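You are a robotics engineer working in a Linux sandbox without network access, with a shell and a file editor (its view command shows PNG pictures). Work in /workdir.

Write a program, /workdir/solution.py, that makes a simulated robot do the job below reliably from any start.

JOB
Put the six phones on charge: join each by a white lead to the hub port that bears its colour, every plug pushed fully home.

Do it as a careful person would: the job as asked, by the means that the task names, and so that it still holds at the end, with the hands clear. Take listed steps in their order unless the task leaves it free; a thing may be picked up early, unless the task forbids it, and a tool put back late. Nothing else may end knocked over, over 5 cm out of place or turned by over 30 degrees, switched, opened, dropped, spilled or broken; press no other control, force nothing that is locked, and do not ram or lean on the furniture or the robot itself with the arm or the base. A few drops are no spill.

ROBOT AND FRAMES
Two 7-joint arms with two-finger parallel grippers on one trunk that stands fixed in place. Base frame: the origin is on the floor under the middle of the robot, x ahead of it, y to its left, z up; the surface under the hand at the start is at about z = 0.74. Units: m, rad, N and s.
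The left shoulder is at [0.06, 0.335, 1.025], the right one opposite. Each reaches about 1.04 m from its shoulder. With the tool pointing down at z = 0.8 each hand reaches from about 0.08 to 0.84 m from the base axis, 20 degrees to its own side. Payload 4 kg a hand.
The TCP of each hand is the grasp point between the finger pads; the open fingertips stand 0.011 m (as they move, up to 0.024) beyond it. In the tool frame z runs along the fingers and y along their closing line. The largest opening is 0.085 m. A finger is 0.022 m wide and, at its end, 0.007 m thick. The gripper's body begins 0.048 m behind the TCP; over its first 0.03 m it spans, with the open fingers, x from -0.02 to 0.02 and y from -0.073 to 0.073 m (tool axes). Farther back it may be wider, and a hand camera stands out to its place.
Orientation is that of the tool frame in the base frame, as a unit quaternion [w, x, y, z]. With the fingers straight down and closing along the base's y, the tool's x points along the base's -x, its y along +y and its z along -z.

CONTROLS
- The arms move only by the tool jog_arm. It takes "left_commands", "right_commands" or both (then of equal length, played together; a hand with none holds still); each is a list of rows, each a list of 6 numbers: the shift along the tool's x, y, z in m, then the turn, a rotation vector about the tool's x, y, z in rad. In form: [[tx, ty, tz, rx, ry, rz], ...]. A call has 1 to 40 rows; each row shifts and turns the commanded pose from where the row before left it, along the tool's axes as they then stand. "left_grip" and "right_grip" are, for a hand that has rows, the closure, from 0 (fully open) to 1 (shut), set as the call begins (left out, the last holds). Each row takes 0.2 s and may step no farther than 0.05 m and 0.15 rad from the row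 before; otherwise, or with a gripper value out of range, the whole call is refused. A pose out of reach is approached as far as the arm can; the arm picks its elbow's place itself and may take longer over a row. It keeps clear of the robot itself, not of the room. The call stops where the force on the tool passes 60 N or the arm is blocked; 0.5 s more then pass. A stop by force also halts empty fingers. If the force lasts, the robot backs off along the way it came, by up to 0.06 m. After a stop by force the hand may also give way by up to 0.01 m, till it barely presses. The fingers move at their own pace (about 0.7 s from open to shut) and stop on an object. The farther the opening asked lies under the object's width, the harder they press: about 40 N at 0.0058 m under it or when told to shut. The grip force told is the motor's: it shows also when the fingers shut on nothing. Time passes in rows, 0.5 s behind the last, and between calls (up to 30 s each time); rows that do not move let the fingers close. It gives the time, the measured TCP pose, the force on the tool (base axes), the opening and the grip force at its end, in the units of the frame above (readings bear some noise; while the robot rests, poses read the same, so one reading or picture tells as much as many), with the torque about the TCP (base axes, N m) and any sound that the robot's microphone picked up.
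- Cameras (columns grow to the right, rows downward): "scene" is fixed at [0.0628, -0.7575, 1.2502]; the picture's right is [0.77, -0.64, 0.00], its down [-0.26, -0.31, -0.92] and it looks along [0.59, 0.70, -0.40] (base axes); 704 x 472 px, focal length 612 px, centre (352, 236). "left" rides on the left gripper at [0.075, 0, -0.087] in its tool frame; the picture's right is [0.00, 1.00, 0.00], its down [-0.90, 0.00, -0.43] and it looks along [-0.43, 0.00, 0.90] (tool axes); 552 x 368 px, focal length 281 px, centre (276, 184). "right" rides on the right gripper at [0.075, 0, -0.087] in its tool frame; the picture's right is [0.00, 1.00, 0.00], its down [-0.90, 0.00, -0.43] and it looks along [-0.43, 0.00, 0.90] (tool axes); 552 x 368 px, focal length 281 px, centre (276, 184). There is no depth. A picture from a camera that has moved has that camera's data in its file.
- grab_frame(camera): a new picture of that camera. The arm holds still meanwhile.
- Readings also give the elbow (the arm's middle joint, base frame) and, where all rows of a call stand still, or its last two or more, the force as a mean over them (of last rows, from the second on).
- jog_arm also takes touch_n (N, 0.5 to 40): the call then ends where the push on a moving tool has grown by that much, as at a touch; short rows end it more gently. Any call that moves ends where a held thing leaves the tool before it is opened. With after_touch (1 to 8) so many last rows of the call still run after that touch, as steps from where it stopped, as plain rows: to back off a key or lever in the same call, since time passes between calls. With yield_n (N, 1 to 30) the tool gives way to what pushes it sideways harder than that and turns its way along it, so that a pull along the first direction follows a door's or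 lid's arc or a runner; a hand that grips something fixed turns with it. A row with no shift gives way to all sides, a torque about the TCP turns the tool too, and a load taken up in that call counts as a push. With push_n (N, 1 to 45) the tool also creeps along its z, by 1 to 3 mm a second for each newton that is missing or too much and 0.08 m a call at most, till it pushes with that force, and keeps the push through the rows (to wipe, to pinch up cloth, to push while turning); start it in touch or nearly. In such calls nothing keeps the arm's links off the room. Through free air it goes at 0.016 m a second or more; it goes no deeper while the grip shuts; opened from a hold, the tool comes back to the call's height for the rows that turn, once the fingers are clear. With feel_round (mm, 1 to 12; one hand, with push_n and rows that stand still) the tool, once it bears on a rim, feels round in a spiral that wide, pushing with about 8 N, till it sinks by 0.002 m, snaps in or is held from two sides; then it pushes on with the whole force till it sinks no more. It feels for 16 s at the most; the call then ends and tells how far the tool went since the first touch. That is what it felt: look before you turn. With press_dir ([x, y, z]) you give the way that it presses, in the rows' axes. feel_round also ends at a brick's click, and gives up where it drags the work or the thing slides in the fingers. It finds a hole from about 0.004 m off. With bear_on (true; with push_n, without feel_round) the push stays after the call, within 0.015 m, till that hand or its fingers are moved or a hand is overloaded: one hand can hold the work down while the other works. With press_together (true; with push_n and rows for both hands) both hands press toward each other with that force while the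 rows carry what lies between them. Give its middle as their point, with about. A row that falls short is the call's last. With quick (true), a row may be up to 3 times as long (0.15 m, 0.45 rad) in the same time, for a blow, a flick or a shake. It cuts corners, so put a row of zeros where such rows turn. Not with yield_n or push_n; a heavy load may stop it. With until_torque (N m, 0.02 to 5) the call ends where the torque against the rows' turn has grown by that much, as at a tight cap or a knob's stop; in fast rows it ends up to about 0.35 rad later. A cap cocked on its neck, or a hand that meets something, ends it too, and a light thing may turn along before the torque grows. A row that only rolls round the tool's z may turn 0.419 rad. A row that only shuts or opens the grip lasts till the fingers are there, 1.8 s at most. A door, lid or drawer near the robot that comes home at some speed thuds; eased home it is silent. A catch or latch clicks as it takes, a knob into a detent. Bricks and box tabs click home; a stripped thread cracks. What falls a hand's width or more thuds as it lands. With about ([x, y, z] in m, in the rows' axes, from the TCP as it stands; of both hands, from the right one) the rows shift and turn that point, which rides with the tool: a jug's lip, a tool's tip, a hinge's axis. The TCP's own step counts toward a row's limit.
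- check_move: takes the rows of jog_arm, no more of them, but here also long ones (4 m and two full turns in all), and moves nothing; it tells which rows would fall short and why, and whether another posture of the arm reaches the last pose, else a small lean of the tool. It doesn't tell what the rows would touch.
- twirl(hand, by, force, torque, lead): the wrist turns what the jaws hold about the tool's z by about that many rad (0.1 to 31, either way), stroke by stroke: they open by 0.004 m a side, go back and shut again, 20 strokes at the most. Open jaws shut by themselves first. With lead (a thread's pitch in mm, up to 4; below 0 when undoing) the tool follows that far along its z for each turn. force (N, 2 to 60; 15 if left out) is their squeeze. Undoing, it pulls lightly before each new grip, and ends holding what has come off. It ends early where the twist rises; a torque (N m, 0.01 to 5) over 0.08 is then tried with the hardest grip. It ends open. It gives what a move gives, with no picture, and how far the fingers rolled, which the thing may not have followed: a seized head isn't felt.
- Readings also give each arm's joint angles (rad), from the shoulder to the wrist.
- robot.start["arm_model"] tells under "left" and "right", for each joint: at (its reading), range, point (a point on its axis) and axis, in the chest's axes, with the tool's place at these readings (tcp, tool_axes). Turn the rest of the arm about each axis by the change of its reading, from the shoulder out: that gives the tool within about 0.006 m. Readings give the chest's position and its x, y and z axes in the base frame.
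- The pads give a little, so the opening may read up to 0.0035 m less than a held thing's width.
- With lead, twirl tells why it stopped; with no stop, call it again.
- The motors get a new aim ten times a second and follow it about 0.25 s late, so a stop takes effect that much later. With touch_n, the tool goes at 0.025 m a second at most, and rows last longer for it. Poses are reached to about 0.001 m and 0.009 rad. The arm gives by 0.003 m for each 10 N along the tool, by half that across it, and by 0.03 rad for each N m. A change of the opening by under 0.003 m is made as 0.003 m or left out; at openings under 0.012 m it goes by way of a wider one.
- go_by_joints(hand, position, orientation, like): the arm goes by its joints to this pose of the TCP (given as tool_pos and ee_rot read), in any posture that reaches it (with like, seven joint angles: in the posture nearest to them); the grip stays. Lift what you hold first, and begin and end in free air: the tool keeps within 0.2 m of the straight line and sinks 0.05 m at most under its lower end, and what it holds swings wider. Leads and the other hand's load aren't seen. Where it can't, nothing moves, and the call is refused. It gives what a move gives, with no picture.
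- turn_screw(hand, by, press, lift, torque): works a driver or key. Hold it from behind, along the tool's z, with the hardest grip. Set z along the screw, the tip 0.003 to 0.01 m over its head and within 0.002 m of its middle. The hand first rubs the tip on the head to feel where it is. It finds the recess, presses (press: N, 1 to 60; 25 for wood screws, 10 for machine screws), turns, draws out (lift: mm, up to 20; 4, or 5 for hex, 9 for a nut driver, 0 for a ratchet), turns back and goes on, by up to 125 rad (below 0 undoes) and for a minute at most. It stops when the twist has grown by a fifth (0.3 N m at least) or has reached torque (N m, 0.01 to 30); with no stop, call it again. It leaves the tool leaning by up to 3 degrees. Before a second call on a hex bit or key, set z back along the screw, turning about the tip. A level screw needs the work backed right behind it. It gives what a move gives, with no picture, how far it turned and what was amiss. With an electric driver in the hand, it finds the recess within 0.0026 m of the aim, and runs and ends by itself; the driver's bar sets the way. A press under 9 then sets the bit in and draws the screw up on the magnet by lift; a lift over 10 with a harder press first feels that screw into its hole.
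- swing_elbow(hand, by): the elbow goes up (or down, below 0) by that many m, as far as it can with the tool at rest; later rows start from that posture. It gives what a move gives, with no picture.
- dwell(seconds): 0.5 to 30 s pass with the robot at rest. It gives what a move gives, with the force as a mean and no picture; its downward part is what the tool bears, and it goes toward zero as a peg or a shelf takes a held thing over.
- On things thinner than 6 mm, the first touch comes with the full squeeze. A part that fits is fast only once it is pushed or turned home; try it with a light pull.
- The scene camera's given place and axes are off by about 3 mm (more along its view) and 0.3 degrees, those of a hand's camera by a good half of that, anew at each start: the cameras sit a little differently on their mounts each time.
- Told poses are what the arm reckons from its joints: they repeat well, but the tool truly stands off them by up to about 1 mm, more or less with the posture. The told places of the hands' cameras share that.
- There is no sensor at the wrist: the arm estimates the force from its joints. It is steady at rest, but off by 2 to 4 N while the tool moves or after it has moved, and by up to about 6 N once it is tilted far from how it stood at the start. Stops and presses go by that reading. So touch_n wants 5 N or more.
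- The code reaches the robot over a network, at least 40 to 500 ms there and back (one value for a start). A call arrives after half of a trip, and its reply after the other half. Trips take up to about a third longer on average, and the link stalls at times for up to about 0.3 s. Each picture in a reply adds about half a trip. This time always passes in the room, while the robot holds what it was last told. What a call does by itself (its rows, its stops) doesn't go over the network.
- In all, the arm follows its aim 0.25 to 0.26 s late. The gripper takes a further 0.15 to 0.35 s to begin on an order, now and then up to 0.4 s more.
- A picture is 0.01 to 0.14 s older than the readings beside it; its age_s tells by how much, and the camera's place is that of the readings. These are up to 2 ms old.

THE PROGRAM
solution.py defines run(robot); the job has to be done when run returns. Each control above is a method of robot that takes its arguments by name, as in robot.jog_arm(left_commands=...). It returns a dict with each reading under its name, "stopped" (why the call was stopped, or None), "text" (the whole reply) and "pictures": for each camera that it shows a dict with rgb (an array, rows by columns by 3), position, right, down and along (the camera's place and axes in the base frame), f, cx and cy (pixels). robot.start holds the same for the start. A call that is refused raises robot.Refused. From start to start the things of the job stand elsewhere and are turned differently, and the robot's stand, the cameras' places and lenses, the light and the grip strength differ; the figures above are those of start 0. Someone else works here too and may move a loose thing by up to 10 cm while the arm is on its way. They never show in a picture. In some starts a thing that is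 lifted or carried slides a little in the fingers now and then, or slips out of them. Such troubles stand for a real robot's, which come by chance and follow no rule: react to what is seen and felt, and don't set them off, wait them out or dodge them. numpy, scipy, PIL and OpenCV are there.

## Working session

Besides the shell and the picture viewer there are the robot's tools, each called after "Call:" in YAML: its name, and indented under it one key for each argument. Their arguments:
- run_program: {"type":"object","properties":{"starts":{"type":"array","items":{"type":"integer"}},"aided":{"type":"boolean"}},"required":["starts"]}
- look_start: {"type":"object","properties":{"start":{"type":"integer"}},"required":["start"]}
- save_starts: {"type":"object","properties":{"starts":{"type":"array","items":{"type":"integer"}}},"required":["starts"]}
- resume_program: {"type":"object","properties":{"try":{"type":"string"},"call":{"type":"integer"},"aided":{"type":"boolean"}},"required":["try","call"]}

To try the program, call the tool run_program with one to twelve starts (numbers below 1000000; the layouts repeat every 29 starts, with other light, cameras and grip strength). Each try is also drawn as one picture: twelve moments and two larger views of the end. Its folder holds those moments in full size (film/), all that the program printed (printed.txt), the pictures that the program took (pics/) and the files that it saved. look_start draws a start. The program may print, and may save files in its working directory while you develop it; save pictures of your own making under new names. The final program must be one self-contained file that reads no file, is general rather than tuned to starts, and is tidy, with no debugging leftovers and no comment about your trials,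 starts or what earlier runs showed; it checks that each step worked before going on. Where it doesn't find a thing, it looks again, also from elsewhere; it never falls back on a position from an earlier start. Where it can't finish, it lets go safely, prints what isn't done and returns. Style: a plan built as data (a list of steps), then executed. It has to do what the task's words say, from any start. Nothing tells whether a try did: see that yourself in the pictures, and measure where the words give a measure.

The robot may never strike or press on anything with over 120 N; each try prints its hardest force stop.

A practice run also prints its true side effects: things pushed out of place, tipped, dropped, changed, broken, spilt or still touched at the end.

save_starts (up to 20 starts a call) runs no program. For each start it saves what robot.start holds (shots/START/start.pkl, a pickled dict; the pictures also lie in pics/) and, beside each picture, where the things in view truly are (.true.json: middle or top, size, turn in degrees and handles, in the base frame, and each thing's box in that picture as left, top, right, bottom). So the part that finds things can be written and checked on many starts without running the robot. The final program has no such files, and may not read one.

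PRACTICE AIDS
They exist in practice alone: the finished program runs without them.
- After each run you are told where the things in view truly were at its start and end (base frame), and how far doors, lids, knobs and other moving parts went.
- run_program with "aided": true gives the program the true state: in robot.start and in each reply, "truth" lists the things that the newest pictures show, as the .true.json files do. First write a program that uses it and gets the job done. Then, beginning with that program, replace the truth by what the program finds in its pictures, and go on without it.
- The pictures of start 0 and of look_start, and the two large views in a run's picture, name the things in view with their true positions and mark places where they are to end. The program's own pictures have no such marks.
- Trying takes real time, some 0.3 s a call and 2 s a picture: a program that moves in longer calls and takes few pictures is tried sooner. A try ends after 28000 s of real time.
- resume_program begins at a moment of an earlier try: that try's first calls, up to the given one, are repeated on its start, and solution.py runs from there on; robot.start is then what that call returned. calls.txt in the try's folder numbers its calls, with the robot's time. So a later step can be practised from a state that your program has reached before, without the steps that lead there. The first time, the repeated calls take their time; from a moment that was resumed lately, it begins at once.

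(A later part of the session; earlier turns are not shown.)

View /workdir/v/a.png

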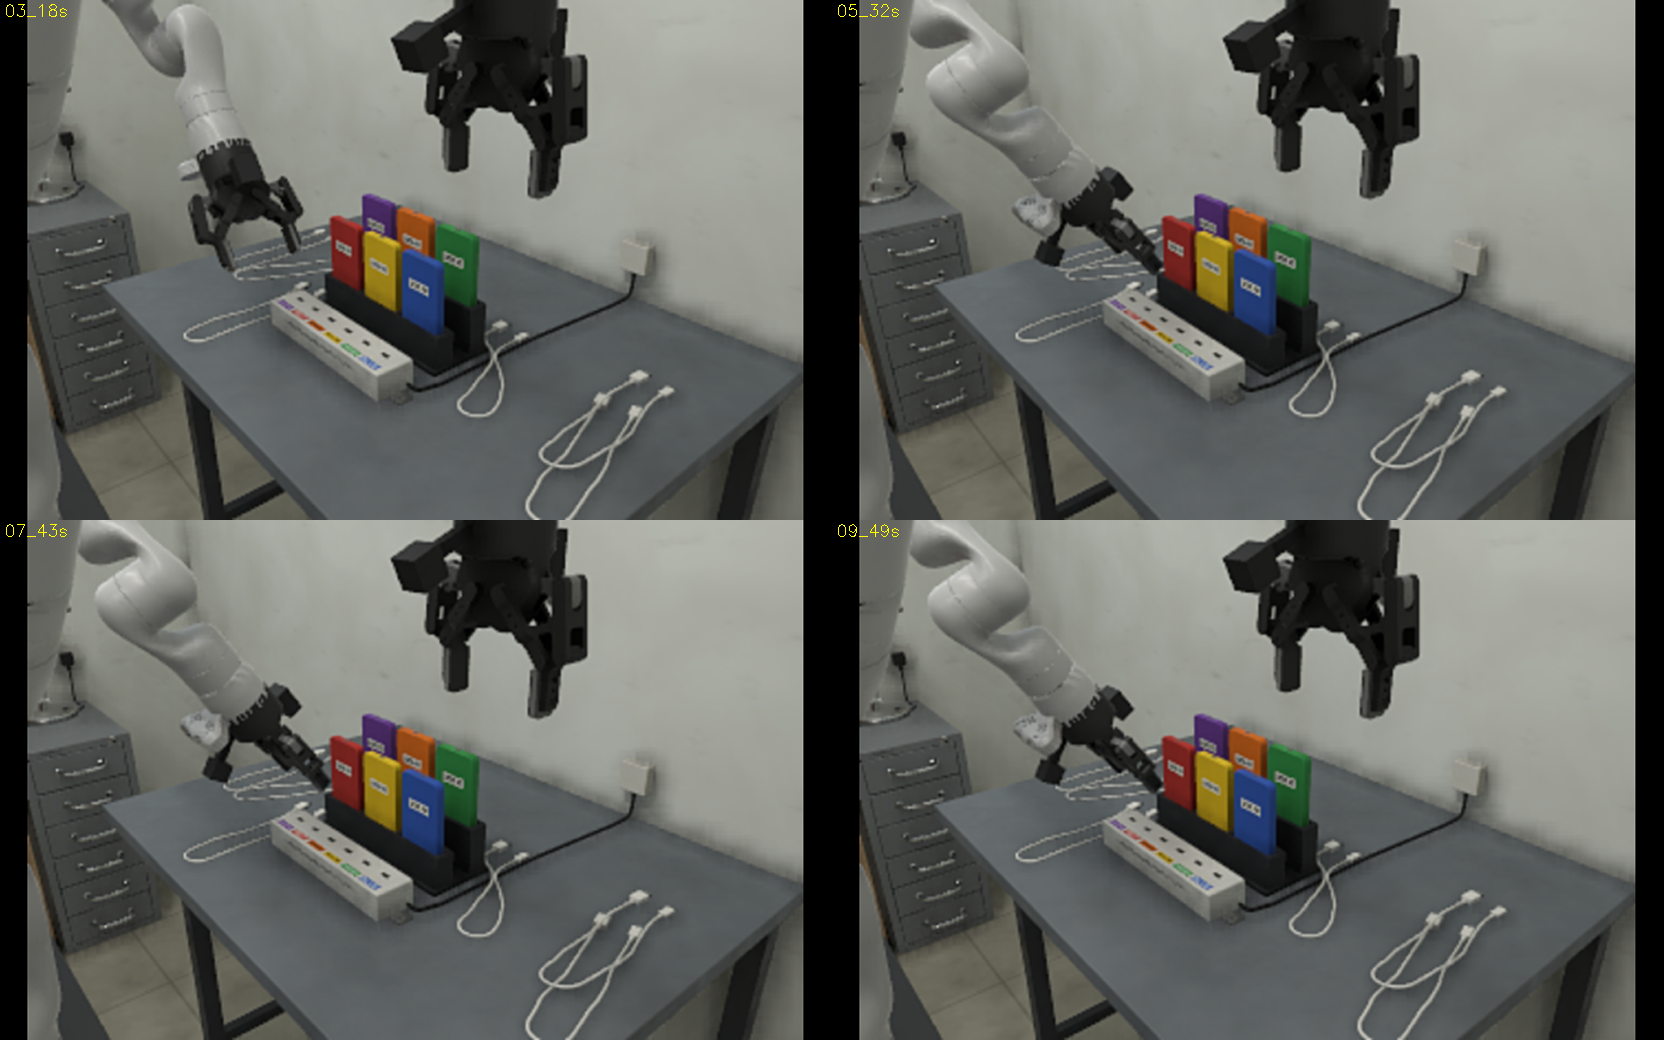

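```bash
cd /workdir && ls && cat lib0.py && cat kin.py && cat geo.py && cat mont.py
```

```text
geo.py
kin.py
lib0.py
mont.py
pics
runs
shots
solution.py
start0
stats.py
up.py
v
import numpy as np, cv2, pickle, time
from scipy.spatial.transform import Rotation as Rot
np.set_printoptions(precision=4,suppress=True,linewidth=160)
def q2R(q): return Rot.from_quat([q[1],q[2],q[3],q[0]]).as_matrix()
def R2q(R):
    q=Rot.from_matrix(R).as_quat(); return [float(q[3]),float(q[0]),float(q[1]),float(q[2])]
def rot(v): return Rot.from_rotvec(v).as_matrix()
DOWN=np.diag([-1.,1,-1])
def rz(a): return rot([0,0,np.radians(a)])
def ry(a): return rot([0,np.radians(a),0])
def rx(a): return rot([np.radians(a),0,0])
class B:
    def __init__(s,robot):
        s.r=robot; s.st=dict(robot.start); s.n=0; s.log=[]
    def up(s,rep):
        s.st.update(rep); s.rep=rep; return rep
    def pose(s,h): return np.array(s.st[h+'_tool_pos']),q2R(s.st[h+'_ee_rot'])
    def rows(s,p0,R0,p1,R1,step=.04,ang=.14,n=None):
        rv=Rot.from_matrix(R0.T@R1).as_rotvec()
        if n is None: n=int(max(1,np.ceil(np.linalg.norm(p1-p0)/step),np.ceil(np.linalg.norm(rv)/ang)))
        out=[]
        for i in range(n):
            Ri=R0@rot(rv*i/n)
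            out.append([float(x) for x in np.r_[Ri.T@(p1-p0)/n,rv/n]])
        return out
    def move(s,h,p,R=None,grip=None,step=.04,**kw):
        p0,R0=s.pose(h)
        if R is None: R=R0
        p=np.array(p,float)
        rows=s.rows(p0,R0,p,R,step)
        for i in range(0,len(rows),40):
            a={h+'_commands':rows[i:i+40]}
            if grip is not None: a[h+'_grip']=grip
            rep=s.up(s.r.jog_arm(**a,**kw))
        p1,R1=s.pose(h)
        print('move',h,p,'err mm',(p1-p)*1e3,'deg',np.degrees(Rot.from_matrix(R1@R.T).as_rotvec()).round(2),'F',s.st[h+'_ft_force'],'w',s.st[h+'_width'],rep['stopped'],'t',s.st['t'])
        return rep
    def grip(s,h,g):
        rep=s.up(s.r.jog_arm(**{h+'_commands':[[0]*6],h+'_grip':g}))
        print('grip',h,g,s.st[h+'_width'],s.st[h+'_grasp_force'],s.st[h+'_ft_force'],'t',s.st['t'])
        return rep
    def pic(s,cam,name=None):
        rep=s.r.grab_frame(camera=cam)
        p=rep['pictures'][cam]
        if name:
            d=dict(p); d['st']={k:v for k,v in s.st.items() if k not in('pictures','text','arm_model')}
            pickle.dump(d,open(name+'.pkl','wb'))
        return p
def tilted(yaw,al):
    a=np.radians(al)
    return rz(yaw)@np.array([[np.cos(a),0,np.sin(a)],[0,-1,0],[np.sin(a),0,-np.cos(a)]]).T
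def look(cam,target,up):
    "tool pose whose camera sits at cam and looks at target, with the tool's +x on the side of up"
    al=np.array(target,float)-cam; al/=np.linalg.norm(al)
    d=-(np.array(up,float)-al*(al@up)); d/=np.linalg.norm(d)
    C=np.c_[np.cross(d,al),d,al]
    s,c=0.4307,0.9025
    T=np.array([[0,1,0],[-c,0,-s],[-s,0,c]]).T
    R=C@T.T
    return np.array(cam)-R@[0.075,0,-0.087],R
def fine(b,h,p,R=None,tol=3e-4):
    for i in range(4):
        b.move(h,p,R)
        if np.linalg.norm(b.pose(h)[0]-p)<tol: break
def say(b,h): print('   ',b.st[h+'_joint angles'],[l for l in b.rep['text'].split('\n') if not l.startswith(('left_','right_','chest','t:'))])
def roll(b,h,ang):
    n=int(np.ceil(abs(ang)/0.3))
    rep=b.up(b.r.jog_arm(**{h+'_commands':[[0,0,0,0,0,ang/n]]*n})); say(b,h)
def plugs(b,cam='scene'):
    return [(x['name'][0],x['centre'],x.get('yaw'),x.get('tilt')) for x in b.r.grab_frame(camera=cam)['truth'] if x['centre'][2]>0.755 and 'plug' in x['name']]
def extra(rep): return [l for l in rep['text'].split('\n') if not l.startswith(('left_','right_','chest','t:','left joints','right joints'))]
import numpy as np,pickle
from scipy.spatial.transform import Rotation as Rot
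class Chain:
    def __init__(s,m,chest):
        s.at=np.array(m['at']);s.rng=np.array(m['range']);s.pt=np.array(m['point'])+chest;s.ax=np.array(m['axis']);s.ax/=np.linalg.norm(s.ax,axis=1)[:,None]
        s.tcp=np.array(m['tcp'])+chest;s.R=np.array(m['tool_axes']).T
    def fk(s,q):
        R=np.eye(3);t=np.zeros(3);P=[];A=[]
        Rs=Rot.from_rotvec(s.ax*(q-s.at)[:,None]).as_matrix()
        for i in range(7):
            P.append(R@s.pt[i]+t);A.append(R@s.ax[i])
            t=t+R@(s.pt[i]-Rs[i]@s.pt[i]);R=R@Rs[i]
        return R@s.tcp+t,R@s.R,np.array(P),np.array(A)
    def ik(s,p,R,q,it=80,margin=.05):
        q=np.array(q,float)
        for _ in range(it):
            p0,R0,P,A=s.fk(q)
            e=np.r_[p-p0,.3*Rot.from_matrix(R@R0.T).as_rotvec()]
            if np.linalg.norm(e)<2e-4: return q
            J=np.r_[np.cross(A,p0-P).T,.3*A.T]
            dq=J.T@np.linalg.solve(J@J.T+1e-3*np.eye(6),e)
            dq*=min(1,.3/np.abs(dq).max())
            q=np.clip(q+dq,s.rng[:,0]+margin,s.rng[:,1]-margin)
        return None
def load(h,st=0):
    d=pickle.load(open(f'shots/{st}/start.pkl','rb'))
    return Chain(d['arm_model'][h],np.array(d['chest position']))
def rot(v): return Rot.from_rotvec(v).as_matrix()
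DOWN=np.diag([-1.,1,-1])
def rz(a): return rot([0,0,np.radians(a)])
def ry(a): return rot([0,np.radians(a),0])
def rx(a): return rot([np.radians(a),0,0])
def wrap(a): return (a+np.pi)%(2*np.pi)-np.pi
def family(c,p,R,sw):
    """approximate SRS solutions for swivel sw (0=elbow up; + = toward +y side), both wrist branches"""
    _,R0,P0,A0=c.fk(np.zeros(7))
    S=P0[1];l1=P0[3][2]-S[2];l2=P0[5][2]-P0[3][2]
    W=p-R[:,2]*0.3095
    d=np.linalg.norm(W-S);u=(W-S)/d
    if d>l1+l2 or d<l1-l2: return []
    a=(l1*l1-l2*l2+d*d)/(2*d);r=np.sqrt(l1*l1-a*a)
    up=np.array([0,0,1.])-u*u[2];up/=np.linalg.norm(up);side=np.cross(up,u)
    E=S+a*u+r*(np.cos(sw)*up+np.sin(sw)*side)
    z1=(E-S)/l1;z2=(W-E)/l2;y=np.cross(z1,z2);y/=np.linalg.norm(y)
    sg=A0[:,2]
    Ra=np.c_[np.cross(y,z1),y,z1];e=Rot.from_matrix(Ra).as_euler('ZYZ')
    Rb=np.c_[np.cross(y,z2),y,z2];w=Rot.from_matrix(Rb.T@R@R0.T).as_euler('ZYZ')
    q4=np.arccos(z1@z2)
    out=[]
    for ww in (w,np.array([w[0]+np.pi,-w[1],w[2]+np.pi])):
        out.append((wrap(np.array([e[0]*sg[0],e[1],e[2]*sg[2],q4,ww[0]*sg[4],ww[1],ww[2]*sg[6]])),E,W))
    return out
import numpy as np, json, pickle
def ray(c,u,v):
    d=np.array(c['along'])+np.array(c['right'])*(u-c['cx'])/c['f']+np.array(c['down'])*(v-c['cy'])/c['f']
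    return np.array(c['position'],float),d/np.linalg.norm(d)
def tri(rs):
    A=np.zeros((3,3));b=np.zeros(3)
    for o,d in rs:
        M=np.eye(3)-np.outer(d,d);A+=M;b+=M@o
    return np.linalg.solve(A,b)
def onz(c,u,v,z):
    o,d=ray(c,u,v);return o+d*(z-o[2])/d[2]
def proj(c,P):
    q=np.asarray(P)-np.array(c['position'])
    z=q@np.array(c['along'])
    return np.stack([c['cx']+c['f']*(q@np.array(c['right']))/z,c['cy']+c['f']*(q@np.array(c['down']))/z],-1)
import sys,pickle,numpy as np,cv2
# mont.py out scale cols file[:x0,y0,x1,y1] ...
out,s,cols=sys.argv[1],float(sys.argv[2]),int(sys.argv[3])
ims=[]
for a in sys.argv[4:]:
    f,_,c=a.partition(':')
    im=pickle.load(open(f,'rb'))['rgb'][...,::-1] if f.endswith('pkl') else cv2.imread(f)
    if c:
        x0,y0,x1,y1=map(int,c.split(','));im=im[y0:y1,x0:x1]
    im=cv2.resize(np.ascontiguousarray(im),None,fx=s,fy=s,interpolation=cv2.INTER_CUBIC if s>=1 else cv2.INTER_AREA)
    cv2.putText(im,f.split('/')[-1].rsplit('.',1)[0],(4,16),0,0.55,(0,255,255),1)
    ims.append(im)
h=max(i.shape[0] for i in ims);w=max(i.shape[1] for i in ims)
W=np.zeros((h*((len(ims)+cols-1)//cols),w*min(cols,len(ims)),3),np.uint8)
for k,i in enumerate(ims): W[k//cols*h:k//cols*h+i.shape[0],k%cols*w:k%cols*w+i.shape[1]]=i
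cv2.imwrite(out,W)
```

View /workdir/start0/pics/000_scene.png

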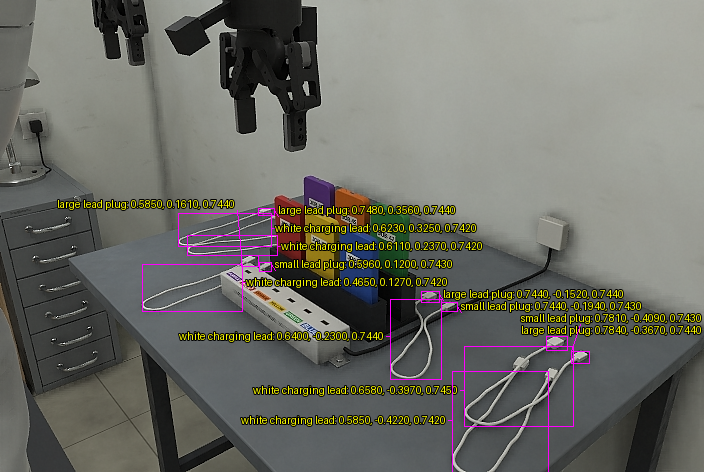

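View /workdir/start0/pics/000_left.png

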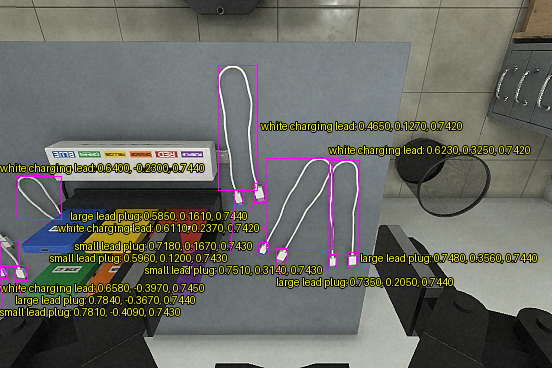

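```bash
cd /workdir && cp solution.py exp_old.py && cat > solution.py <<'EOF'
import time
def run(robot):
    t0=time.time()
    print('begin',t0)
    for i in range(2): robot.dwell(seconds=15)
    t1=time.time()
    for i in range(4): robot.grab_frame(camera='left')
    t2=time.time()
    for i in range(10): robot.jog_arm(left_commands=[[0,0,0.001,0,0,0]])
    print('dwell',t1-t0,'pics',t2-t1,'jogs',time.time()-t2,'end',time.time())
EOF
cat exp_old.py; cat runs/007_start0/printed.txt | cut -c1-220 | head -80
```

```text
import numpy as np, cv2, pickle, time
from scipy.spatial.transform import Rotation as Rot
np.set_printoptions(precision=4,suppress=True,linewidth=160)
def q2R(q): return Rot.from_quat([q[1],q[2],q[3],q[0]]).as_matrix()
def R2q(R):
    q=Rot.from_matrix(R).as_quat(); return [float(q[3]),float(q[0]),float(q[1]),float(q[2])]
def rot(v): return Rot.from_rotvec(v).as_matrix()
DOWN=np.diag([-1.,1,-1])
def rz(a): return rot([0,0,np.radians(a)])
def ry(a): return rot([0,np.radians(a),0])
def rx(a): return rot([np.radians(a),0,0])
class B:
    def __init__(s,robot):
        s.r=robot; s.st=dict(robot.start); s.n=0; s.log=[]
    def up(s,rep):
        s.st.update(rep); s.rep=rep; return rep
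    def pose(s,h): return np.array(s.st[h+'_tool_pos']),q2R(s.st[h+'_ee_rot'])
    def rows(s,p0,R0,p1,R1,step=.04,ang=.14,n=None):
        rv=Rot.from_matrix(R0.T@R1).as_rotvec()
        if n is None: n=int(max(1,np.ceil(np.linalg.norm(p1-p0)/step),np.ceil(np.linalg.norm(rv)/ang)))
        out=[]
        for i in range(n):
            Ri=R0@rot(rv*i/n)
            out.append([float(x) for x in np.r_[Ri.T@(p1-p0)/n,rv/n]])
        return out
    def move(s,h,p,R=None,grip=None,step=.04,**kw):
        p0,R0=s.pose(h)
        if R is None: R=R0
        p=np.array(p,float)
        rows=s.rows(p0,R0,p,R,step)
        for i in range(0,len(rows),40):
            a={h+'_commands':rows[i:i+40]}
            if grip is not None: a[h+'_grip']=grip
            rep=s.up(s.r.jog_arm(**a,**kw))
        p1,R1=s.pose(h)
        print('move',h,p,'err mm',(p1-p)*1e3,'deg',np.degrees(Rot.from_matrix(R1@R.T).as_rotvec()).round(2),'F',s.st[h+'_ft_force'],'w',s.st[h+'_width'],rep['stopped'],'t',s.st['t'])
        return rep
    def grip(s,h,g):
        rep=s.up(s.r.jog_arm(**{h+'_commands':[[0]*6],h+'_grip':g}))
        print('grip',h,g,s.st[h+'_width'],s.st[h+'_grasp_force'],s.st[h+'_ft_force'],'t',s.st['t'])
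        return rep
    def pic(s,cam,name=None):
        rep=s.r.grab_frame(camera=cam)
        p=rep['pictures'][cam]
        if name:
            d=dict(p); d['st']={k:v for k,v in s.st.items() if k not in('pictures','text','arm_model')}
            pickle.dump(d,open(name+'.pkl','wb'))
        return p
def tilted(yaw,al):
    a=np.radians(al)
    return rz(yaw)@np.array([[np.cos(a),0,np.sin(a)],[0,-1,0],[np.sin(a),0,-np.cos(a)]]).T
def look(cam,target,up):
    "tool pose whose camera sits at cam and looks at target, with the tool's +x on the side of up"
    al=np.array(target,float)-cam; al/=np.linalg.norm(al)
    d=-(np.array(up,float)-al*(al@up)); d/=np.linalg.norm(d)
    C=np.c_[np.cross(d,al),d,al]
    s,c=0.4307,0.9025
    T=np.array([[0,1,0],[-c,0,-s],[-s,0,c]]).T
    R=C@T.T
    return np.array(cam)-R@[0.075,0,-0.087],R
def fine(b,h,p,R=None,tol=3e-4):
    for i in range(4):
        b.move(h,p,R)
        if np.linalg.norm(b.pose(h)[0]-p)<tol: break
def say(b,h): print('   ',b.st[h+'_joint angles'],[l for l in b.rep['text'].split('\n') if not l.startswith(('left_','right_','chest','t:'))])
def roll(b,h,ang):
    n=int(np.ceil(abs(ang)/0.3))
    rep=b.up(b.r.jog_arm(**{h+'_commands':[[0,0,0,0,0,ang/n]]*n})); say(b,h)
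def plugs(b,cam='scene'):
    return [(x['name'][0],x['centre'],x.get('yaw'),x.get('tilt')) for x in b.r.grab_frame(camera=cam)['truth'] if x['centre'][2]>0.755 and 'plug' in x['name']]
def extra(rep): return [l for l in rep['text'].split('\n') if not l.startswith(('left_','right_','chest','t:','left joints','right joints'))]
import numpy as np,pickle
from scipy.spatial.transform import Rotation as Rot
class Chain:
    def __init__(s,m,chest):
        s.at=np.array(m['at']);s.rng=np.array(m['range']);s.pt=np.array(m['point'])+chest;s.ax=np.array(m['axis']);s.ax/=np.linalg.norm(s.ax,axis=1)[:,None]
        s.tcp=np.array(m['tcp'])+chest;s.R=np.array(m['tool_axes']).T
    def fk(s,q):
        R=np.eye(3);t=np.zeros(3);P=[];A=[]
        Rs=Rot.from_rotvec(s.ax*(q-s.at)[:,None]).as_matrix()
        for i in range(7):
            P.append(R@s.pt[i]+t);A.append(R@s.ax[i])
            t=t+R@(s.pt[i]-Rs[i]@s.pt[i]);R=R@Rs[i]
        return R@s.tcp+t,R@s.R,np.array(P),np.array(A)
    def ik(s,p,R,q,it=80,margin=.05):
        q=np.array(q,float)
        for _ in range(it):
            p0,R0,P,A=s.fk(q)
            e=np.r_[p-p0,.3*Rot.from_matrix(R@R0.T).as_rotvec()]
            if np.linalg.norm(e)<2e-4: return q
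            J=np.r_[np.cross(A,p0-P).T,.3*A.T]
            dq=J.T@np.linalg.solve(J@J.T+1e-3*np.eye(6),e)
            dq*=min(1,.3/np.abs(dq).max())
            q=np.clip(q+dq,s.rng[:,0]+margin,s.rng[:,1]-margin)
        return None
def load(h,st=0):
    d=pickle.load(open(f'shots/{st}/start.pkl','rb'))
    return Chain(d['arm_model'][h],np.array(d['chest position']))
def rot(v): return Rot.from_rotvec(v).as_matrix()
DOWN=np.diag([-1.,1,-1])
def rz(a): return rot([0,0,np.radians(a)])
def ry(a): return rot([0,np.radians(a),0])
def rx(a): return rot([np.radians(a),0,0])
def wrap(a): return (a+np.pi)%(2*np.pi)-np.pi
def family(c,p,R,sw):
    """approximate SRS solutions for swivel sw (0=elbow up; + = toward +y side), both wrist branches"""
    _,R0,P0,A0=c.fk(np.zeros(7))
    S=P0[1];l1=P0[3][2]-S[2];l2=P0[5][2]-P0[3][2]
    W=p-R[:,2]*0.3095
    d=np.linalg.norm(W-S);u=(W-S)/d
    if d>l1+l2 or d<l1-l2: return []
    a=(l1*l1-l2*l2+d*d)/(2*d);r=np.sqrt(l1*l1-a*a)
    up=np.array([0,0,1.])-u*u[2];up/=np.linalg.norm(up);side=np.cross(up,u)
    E=S+a*u+r*(np.cos(sw)*up+np.sin(sw)*side)
    z1=(E-S)/l1;z2=(W-E)/l2;y=np.cross(z1,z2);y/=np.linalg.norm(y)
    sg=A0[:,2]
    Ra=np.c_[np.cross(y,z1),y,z1];e=Rot.from_matrix(Ra).as_euler('ZYZ')
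    Rb=np.c_[np.cross(y,z2),y,z2];w=Rot.from_matrix(Rb.T@R@R0.T).as_euler('ZYZ')
    q4=np.arccos(z1@z2)
    out=[]
    for ww in (w,np.array([w[0]+np.pi,-w[1],w[2]+np.pi])):
        out.append((wrap(np.array([e[0]*sg[0],e[1],e[2]*sg[2],q4,ww[0]*sg[4],ww[1],ww[2]*sg[6]])),E,W))
    return out
def run(robot):
    b=B(robot);h='left'
    c=Chain(robot.start['arm_model'][h],np.array(robot.start['chest position']))
    def go(p,R,sw=0,br=0):
        q=family(c,np.array(p),R,np.radians(sw))[br][0]
        q=c.ik(np.array(p),R,q)
        t=b.st['t'];q0=np.array(b.st[h+'_joint angles']);t0=time.time()
        try: rep=b.up(robot.go_by_joints(hand=h,position=list(p),orientation=R2q(R),like=[float(x) for x in q]))
        except robot.Refused as e: print('REF',e);return
        p1,R1=b.pose(h)
        print('go',q,'dq',np.array(b.st[h+'_joint angles'])-q,'maxstep',np.abs(q-q0).max().round(2),'dt',round(b.st['t']-t,1),round(time.time()-t0,1),'err',(p1-p)*1e3,np.degrees(Rot.from_matrix(R1@R.T).as_rotvec()).round(2),extra(rep),'fk',(c.fk(np.array(b.st[h+'_joint angles']))[0]-p1)*1e3)
    def lean(head,b): return rz(head)@ry(-b)@DOWN
    b.move('right',[0.45,-0.4,1.1])
    go([0.6,0.3,0.95],lean(180,0))
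    go([0.44,0,1.26],lean(-90,70))
    go([0.44,0,0.9],lean(-90,35))
    go([0.44,0,0.91],lean(-90,35))
    go([0.5,0,0.88],lean(0,35),15)
    cmd=np.array([0.5,0,0.88]);R=lean(0,35)
    rng=np.random.default_rng(0)
    def jog(ds,**k):
        nonlocal cmd
        t=b.st['t']
        b.up(robot.jog_arm(left_commands=[list(R.T@np.array(d))+[0,0,0] for d in ds],**k));cmd=cmd+np.sum(ds,0)
        print('  ',np.sum(ds,0)*1e3,'->',(b.pose(h)[0]-cmd)*1e3,np.degrees(Rot.from_matrix(b.pose(h)[1]@R.T).as_rotvec()).round(2),b.st[h+'_ft_force'],round(b.st['t']-t,1))
    print('zero')
    for i in range(3): jog([[0,0,0]])
    print('steps')
    for i in range(7): jog([[0.0003,0,0]])
    for i in range(7): jog([[0,0.0003,0]])
    print('pecks')
    for i in range(8):
        jog([[0,0,.004],list(rng.normal(0,.001,2))+[0]])
        jog([[0,0,-.001]]*4,touch_n=6)
    print(b.st[h+'_joint angles'])
move right [ 0.45 -0.4   1.1 ] err mm [ 0.3  0.2 -0.2] deg [-0.11 -0.   -0.  ] F [1.1, 0.3, -0.6] w 0.0853 None t 2.3
go [ 0.0535  0.6225  0.0008  1.2959 -0.0002  1.2233 -0.0528] dq [-0.0015  0.0005  0.0022  0.0011 -0.0048 -0.0003  0.0088] maxstep 2.74 dt 8.6 6.2 err [0.2 0.3 0. ] [-0.23  0.   -0.34] [] fk [-0.5871  0.1596 -0.6155]
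go [ 0.105   0.1816  0.0062  1.6242 -1.2507  1.4003 -1.3808] dq [-0.014   0.0004 -0.0182  0.0008  0.0007 -0.0053 -0.0002] maxstep 1.34 dt 4.6 3.7 err [0.2 0.  0.1] [ 0.04 -0.15  0.21] [] fk [-0.1695 -0.6222  0.0112]
go [ 0.38    0.5085  0.0017  1.9256 -0.9625  0.7075 -1.1937] dq [-0.01    0.0025 -0.0087  0.0034 -0.0045 -0.0005  0.0087] maxstep 0.69 dt 2.7 2.0 err [-0.5  0.3 -1. ] [-0.15  0.08 -0.02] [] fk [-0.403   0.1512  0.1451]
go [ 0.38    0.4895  0.0017  1.9148 -0.9347  0.7248 -1.2305] dq [-0.001   0.0005  0.0013  0.0012 -0.0073  0.0032  0.0085] maxstep 0.05 dt 0.9 0.8 err [-0.1 -0.3  0. ] [-0.15  0.08 -0.02] [] fk [-0.2059 -0.1167  0.3868]
go [ 0.5903  0.6196 -0.4448  1.8894  1.3192  0.7496  1.1686] dq [ 0.0017 -0.0016  0.0028 -0.0014 -0.0072 -0.0026  0.0074] maxstep 2.39 dt 7.6 5.5 err [-0.3  0.3  0. ] [ 0.14  0.2  -0.07] [] fk [-0.1584 -0.6668  0.3177]
zero
   [0. 0. 0.] -> [ 0.2 -0.2 -0.1] [ 0.14  0.2  -0.07] [0.4, 1.3, 0.3] 0.8
   [0. 0. 0.] -> [ 0.2 -0.2 -0.1] [ 0.14  0.2  -0.07] [0.3, 1.3, 0.2] 0.7
   [0. 0. 0.] -> [ 0.2 -0.2 -0.1] [ 0.14  0.2  -0.07] [0.4, 1.3, 0.3] 0.8
steps
   [0.3 0.  0. ] -> [-0.1 -0.2 -0.1] [ 0.14  0.2  -0.07] [0.3, 1.3, 0.3] 0.7
   [0.3 0.  0. ] -> [-0.4 -0.2 -0.1] [ 0.14  0.2  -0.07] [0.4, 1.4, 0.2] 0.8
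   [0.3 0.  0. ] -> [-0.7 -0.2 -0.1] [ 0.14  0.2  -0.07] [0.3, 1.3, 0.3] 0.7
   [0.3 0.  0. ] -> [-1.  -0.2 -0.1] [ 0.14  0.2  -0.07] [0.3, 1.3, 0.2] 0.8
   [0.3 0.  0. ] -> [ 0.4 -0.   0.1] [ 0.14  0.2  -0.07] [0.4, 0.4, 0.1] 0.7
   [0.3 0.  0. ] -> [ 0.1 -0.1  0. ] [ 0.14  0.2  -0.07] [0.3, 0.4, 0.2] 0.8
   [0.3 0.  0. ] -> [-0.2 -0.1  0.1] [ 0.14  0.2  -0.07] [0.4, 0.4, 0.1] 0.7
   [0.  0.3 0. ] -> [-0.2 -0.4  0. ] [ 0.14  0.2  -0.07] [0.4, 0.4, 0.2] 0.8
   [0.  0.3 0. ] -> [-0.2 -0.7  0. ] [ 0.14  0.2  -0.07] [0.4, 0.4, 0.2] 0.7
   [0.  0.3 0. ] -> [ 0.6 -0.2 -0.2] [ 0.14  0.2  -0.07] [0.5, 0.3, 0.3] 0.8
   [0.  0.3 0. ] -> [-0.3  0.2 -0.1] [ 0.14  0.2  -0.07] [1.4, -0.3, 0.0] 0.7
   [0.  0.3 0. ] -> [-0.3 -0.1 -0.2] [ 0.14  0.2  -0.07] [1.3, -0.2, 0.1] 0.8
   [0.  0.3 0. ] -> [-0.3 -0.4 -0.3] [ 0.14  0.2  -0.07] [1.3, -0.2, 0.0] 0.7
   [0.  0.3 0. ] -> [ 0.4  0.3 -0.2] [ 0.14  0.2  -0.07] [0.9, -0.5, 0.2] 0.8
pecks
   [ 0.1257 -0.1321  4.    ] -> [-0.1257  0.2321 -0.2   ] [ 0.14  0.2  -0.07] [0.6, -0.1, -0.5] 0.9
   [ 0.  0. -4.] -> [0.3743 0.0321 0.    ] [ 0.14  0.2  -0.07] [0.3, -0.1, 0.2] 1.4
   [0.6404 0.1049 4.    ] -> [-0.5662  0.1272  0.    ] [ 0.14  0.2  -0.07] [0.4, -0.2, -0.6] 0.9
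   [ 0.  0. -4.] -> [-0.2662 -0.1728 -0.7   ] [ 0.14  0.2  -0.07] [0.6, -0.4, 0.2] 1.4
   [-0.5357  0.3616  4.    ] -> [-0.4305  0.0656 -0.6   ] [ 0.14  0.2  -0.07] [-0.3, -0.3, 0.0] 0.9
   [ 0.  0. -4.] -> [-0.3305 -0.0344  0.2   ] [ 0.14  0.2  -0.07] [0.3, -0.1, 0.5] 1.4
   [1.304  0.9471 4.    ] -> [-0.9345  0.3185 -0.2   ] [ 0.14  0.2  -0.07] [0.2, -0.4, -0.9] 0.9
   [ 0.  0. -4.] -> [-0.7345  0.1185  0.    ] [ 0.14  0.2  -0.07] [0.9, 0.1, 0.7] 1.4
   [-0.7037 -1.2654  4.    ] -> [-0.4307 -0.016  -0.1   ] [ 0.14  0.2  -0.07] [-0.3, 0.5, 0.8] 0.9
   [ 0.  0. -4.] -> [-1.1307 -0.316   0.1   ] [ 0.14  0.2  -0.07] [0.5, 0.6, 0.9] 1.4
   [-0.6233  0.0413  4.    ] -> [-0.6075 -0.1574  0.2   ] [ 0.14  0.2  -0.07] [0.9, -0.4, 0.3] 0.9
   [ 0.  0. -4.] -> [-0.8075  0.1426  0.3   ] [ 0.14  0.2  -0.07] [0.3, 0.0, 0.9] 1.4
   [-2.325  -0.2188  4.    ] -> [-1.0824  0.0614 -0.3   ] [ 0.14  0.2  -0.07] [1.5, 0.2, 0.5] 0.9
   [ 0.  0. -4.] -> [-0.9824 -0.0386  0.2   ] [ 0.14  0.2  -0.07] [0.9, 0.6, 1.6] 1.4
   [-1.2459 -0.7323  4.    ] -> [-0.8365 -0.6063 -0.1   ] [0.  0.2 0. ] [0.6, 0.7, 0.1] 0.9
   [ 0.  0. -4.] -> [-1.3365  0.1937 -0.1   ] [ 0.14  0.2  -0.07] [0.8, 0.6, 0.2] 1.4
[0.595, 0.614, -0.438, 1.895, 1.312, 0.745, 1.173]
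```

Call:
run_program:
  starts: [1,2,3,4]
  aided: true

```text
start 1: the program ran to its end; ended at 41 s after 16 calls; force stops 0; side effects: none; picture: runs/008_start1/film.png
truly, at the start (base frame, m): white charging lead middle [0.549, 0.336, 0.742]; large lead plug middle [0.656, 0.311, 0.744], turned -135.0 degrees; small lead plug middle [0.668, 0.261, 0.743], turned -110.0 degrees; white charging lead middle [0.482, 0.346, 0.743]; large lead plug middle [0.601, 0.308, 0.744], turned -116.0 degrees; small lead plug middle [0.588, 0.269, 0.743], turned -115.0 degrees; white charging lead middle [0.404, 0.138, 0.742]; large lead plug middle [0.522, 0.179, 0.744], turned -73.0 degrees; small lead plug middle [0.534, 0.139, 0.743], turned -73.0 degrees; white charging lead middle [0.509, -0.294, 0.743]; large lead plug middle [0.634, -0.297, 0.744], turned -97.0 degrees; small lead plug middle [0.632, -0.34, 0.743], turned -98.0 degrees; white charging lead middle [0.457, -0.279, 0.744]; large lead plug middle [0.586, -0.271, 0.744], turned -95.0 degrees; small lead plug middle [0.58, -0.307, 0.743], turned -95.0 degrees; white charging lead middle [0.385, -0.456, 0.742]
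truly, at the end (base frame, m): white charging lead middle [0.549, 0.336, 0.742]; large lead plug middle [0.656, 0.311, 0.744], turned -135.0 degrees; small lead plug middle [0.668, 0.261, 0.743], turned -110.0 degrees; white charging lead middle [0.482, 0.346, 0.743]; large lead plug middle [0.601, 0.308, 0.744], turned -116.0 degrees; small lead plug middle [0.588, 0.269, 0.743], turned -115.0 degrees; white charging lead middle [0.404, 0.138, 0.742]; large lead plug middle [0.522, 0.179, 0.744], turned -73.0 degrees; small lead plug middle [0.534, 0.139, 0.743], turned -73.0 degrees; white charging lead middle [0.509, -0.294, 0.743]; large lead plug middle [0.634, -0.297, 0.744], turned -97.0 degrees; small lead plug middle [0.632, -0.34, 0.743], turned -98.0 degrees; white charging lead middle [0.457, -0.279, 0.744]; large lead plug middle [0.586, -0.271, 0.744], turned -95.0 degrees; small lead plug middle [0.58, -0.307, 0.743], turned -95.0 degrees; white charging lead middle [0.385, -0.456, 0.742]
begin 1798563797.3160515
dwell 18.555768966674805 pics 1.6134920120239258 jogs 5.845051288604736 end 1798563823.3303642

start 2: the program ran to its end; ended at 40 s after 16 calls; force stops 0; side effects: none; picture: runs/008_start2/film.png
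truly, at the start (base frame, m): white charging lead middle [0.503, 0.407, 0.742]; large lead plug middle [0.631, 0.402, 0.744], turned -102.0 degrees; small lead plug middle [0.622, 0.361, 0.743], turned -102.0 degrees; white charging lead middle [0.552, 0.293, 0.742]; large lead plug middle [0.679, 0.312, 0.744], turned -91.0 degrees; small lead plug middle [0.678, 0.27, 0.743], turned -91.0 degrees; white charging lead middle [0.545, 0.178, 0.742]; large lead plug middle [0.668, 0.199, 0.744], turned -83.0 degrees; small lead plug middle [0.673, 0.157, 0.743], turned -83.0 degrees; white charging lead middle [0.557, -0.319, 0.744]; large lead plug middle [0.666, -0.254, 0.744], turned -69.0 degrees; small lead plug middle [0.676, -0.275, 0.744], turned -63.0 degrees; white charging lead middle [0.578, -0.299, 0.743]; large lead plug middle [0.697, -0.345, 0.744], turned -115.0 degrees; small lead plug middle [0.679, -0.379, 0.744], turned -116.0 degrees; white charging lead middle [0.476, -0.331, 0.744]
truly, at the end (base frame, m): white charging lead middle [0.503, 0.407, 0.742]; large lead plug middle [0.631, 0.402, 0.744], turned -102.0 degrees; small lead plug middle [0.622, 0.361, 0.743], turned -102.0 degrees; white charging lead middle [0.552, 0.293, 0.742]; large lead plug middle [0.679, 0.312, 0.744], turned -91.0 degrees; small lead plug middle [0.678, 0.27, 0.743], turned -91.0 degrees; white charging lead middle [0.545, 0.178, 0.742]; large lead plug middle [0.668, 0.199, 0.744], turned -83.0 degrees; small lead plug middle [0.673, 0.157, 0.743], turned -83.0 degrees; white charging lead middle [0.557, -0.319, 0.744]; large lead plug middle [0.666, -0.254, 0.744], turned -69.0 degrees; small lead plug middle [0.676, -0.275, 0.744], turned -63.0 degrees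; white charging lead middle [0.578, -0.299, 0.743]; large lead plug middle [0.697, -0.345, 0.744], turned -115.0 degrees; small lead plug middle [0.679, -0.379, 0.744], turned -116.0 degrees; white charging lead middle [0.476, -0.331, 0.744]
begin 1798563796.9486752
dwell 18.70968246459961 pics 1.9357867240905762 jogs 6.198375225067139 end 1798563823.7925203

start 3: the program ran to its end; ended at 44 s after 16 calls; force stops 0; side effects: none; picture: runs/008_start3/film.png
truly, at the start (base frame, m): white charging lead middle [0.386, 0.468, 0.742]; large lead plug middle [0.514, 0.468, 0.744], turned -100.0 degrees; small lead plug middle [0.507, 0.426, 0.743], turned -100.0 degrees; white charging lead middle [0.517, 0.363, 0.743]; large lead plug middle [0.641, 0.4, 0.744], turned -83.0 degrees; small lead plug middle [0.644, 0.361, 0.743], turned -85.0 degrees; white charging lead middle [0.498, 0.34, 0.744]; large lead plug middle [0.62, 0.298, 0.744], turned -120.0 degrees; small lead plug middle [0.6, 0.261, 0.743], turned -118.0 degrees; white charging lead middle [0.589, -0.058, 0.796]; large lead plug middle [0.675, -0.033, 0.744], turned -89.0 degrees; small lead plug middle [0.675, -0.075, 0.744], turned -89.0 degrees; white charging lead middle [0.521, -0.154, 0.742]; large lead plug middle [0.649, -0.157, 0.744], turned -101.0 degrees; small lead plug middle [0.641, -0.198, 0.743], turned -101.0 degrees; white charging lead middle [0.444, -0.242, 0.742]
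truly, at the end (base frame, m): white charging lead middle [0.386, 0.468, 0.742]; large lead plug middle [0.514, 0.468, 0.744], turned -100.0 degrees; small lead plug middle [0.507, 0.426, 0.743], turned -100.0 degrees; white charging lead middle [0.517, 0.363, 0.743]; large lead plug middle [0.641, 0.4, 0.744], turned -83.0 degrees; small lead plug middle [0.644, 0.361, 0.743], turned -85.0 degrees; white charging lead middle [0.498, 0.34, 0.744]; large lead plug middle [0.62, 0.298, 0.744], turned -120.0 degrees; small lead plug middle [0.6, 0.261, 0.743], turned -118.0 degrees; white charging lead middle [0.589, -0.058, 0.796]; large lead plug middle [0.675, -0.033, 0.744], turned -89.0 degrees; small lead plug middle [0.675, -0.075, 0.744], turned -89.0 degrees; white charging lead middle [0.521, -0.154, 0.742]; large lead plug middle [0.649, -0.157, 0.744], turned -101.0 degrees; small lead plug middle [0.641, -0.198, 0.743], turned -101.0 degrees; white charging lead middle [0.444, -0.242, 0.742]
begin 1798563796.5744772
dwell 18.18052339553833 pics 2.1590166091918945 jogs 6.738075017929077 end 1798563823.6520927

start 4: the program ran to its end; ended at 39 s after 16 calls; force stops 0; side effects: none; picture: runs/008_start4/film.png
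truly, at the start (base frame, m): white charging lead middle [0.451, 0.394, 0.74]; large lead plug middle [0.574, 0.359, 0.744], turned -115.0 degrees; small lead plug middle [0.556, 0.321, 0.743], turned -115.0 degrees; white charging lead middle [0.311, 0.254, 0.742]; large lead plug middle [0.438, 0.271, 0.744], turned -92.0 degrees; small lead plug middle [0.436, 0.229, 0.743], turned -92.0 degrees; white charging lead middle [0.445, 0.152, 0.742]; large lead plug middle [0.573, 0.143, 0.744], turned -103.0 degrees; small lead plug middle [0.563, 0.102, 0.743], turned -103.0 degrees; white charging lead middle [0.508, -0.219, 0.744]; large lead plug middle [0.596, -0.126, 0.744], turned -89.0 degrees; small lead plug middle [0.597, -0.168, 0.743], turned -89.0 degrees; white charging lead middle [0.399, -0.405, 0.743]; large lead plug middle [0.49, -0.315, 0.744], turned -57.0 degrees; small lead plug middle [0.515, -0.349, 0.743], turned -54.0 degrees; white charging lead middle [0.39, -0.362, 0.743]
truly, at the end (base frame, m): white charging lead middle [0.451, 0.394, 0.74]; large lead plug middle [0.574, 0.359, 0.744], turned -115.0 degrees; small lead plug middle [0.556, 0.321, 0.743], turned -115.0 degrees; white charging lead middle [0.311, 0.254, 0.742]; large lead plug middle [0.438, 0.271, 0.744], turned -92.0 degrees; small lead plug middle [0.436, 0.229, 0.743], turned -92.0 degrees; white charging lead middle [0.445, 0.152, 0.742]; large lead plug middle [0.573, 0.143, 0.744], turned -103.0 degrees; small lead plug middle [0.563, 0.102, 0.743], turned -103.0 degrees; white charging lead middle [0.508, -0.219, 0.744]; large lead plug middle [0.596, -0.126, 0.744], turned -89.0 degrees; small lead plug middle [0.597, -0.168, 0.743], turned -89.0 degrees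; white charging lead middle [0.399, -0.405, 0.743]; large lead plug middle [0.49, -0.315, 0.744], turned -57.0 degrees; small lead plug middle [0.515, -0.349, 0.743], turned -54.0 degrees; white charging lead middle [0.39, -0.362, 0.743]
begin 1798563797.7122688
dwell 17.29050850868225 pics 1.3576128482818604 jogs 5.421188116073608 end 1798563821.7815788
```

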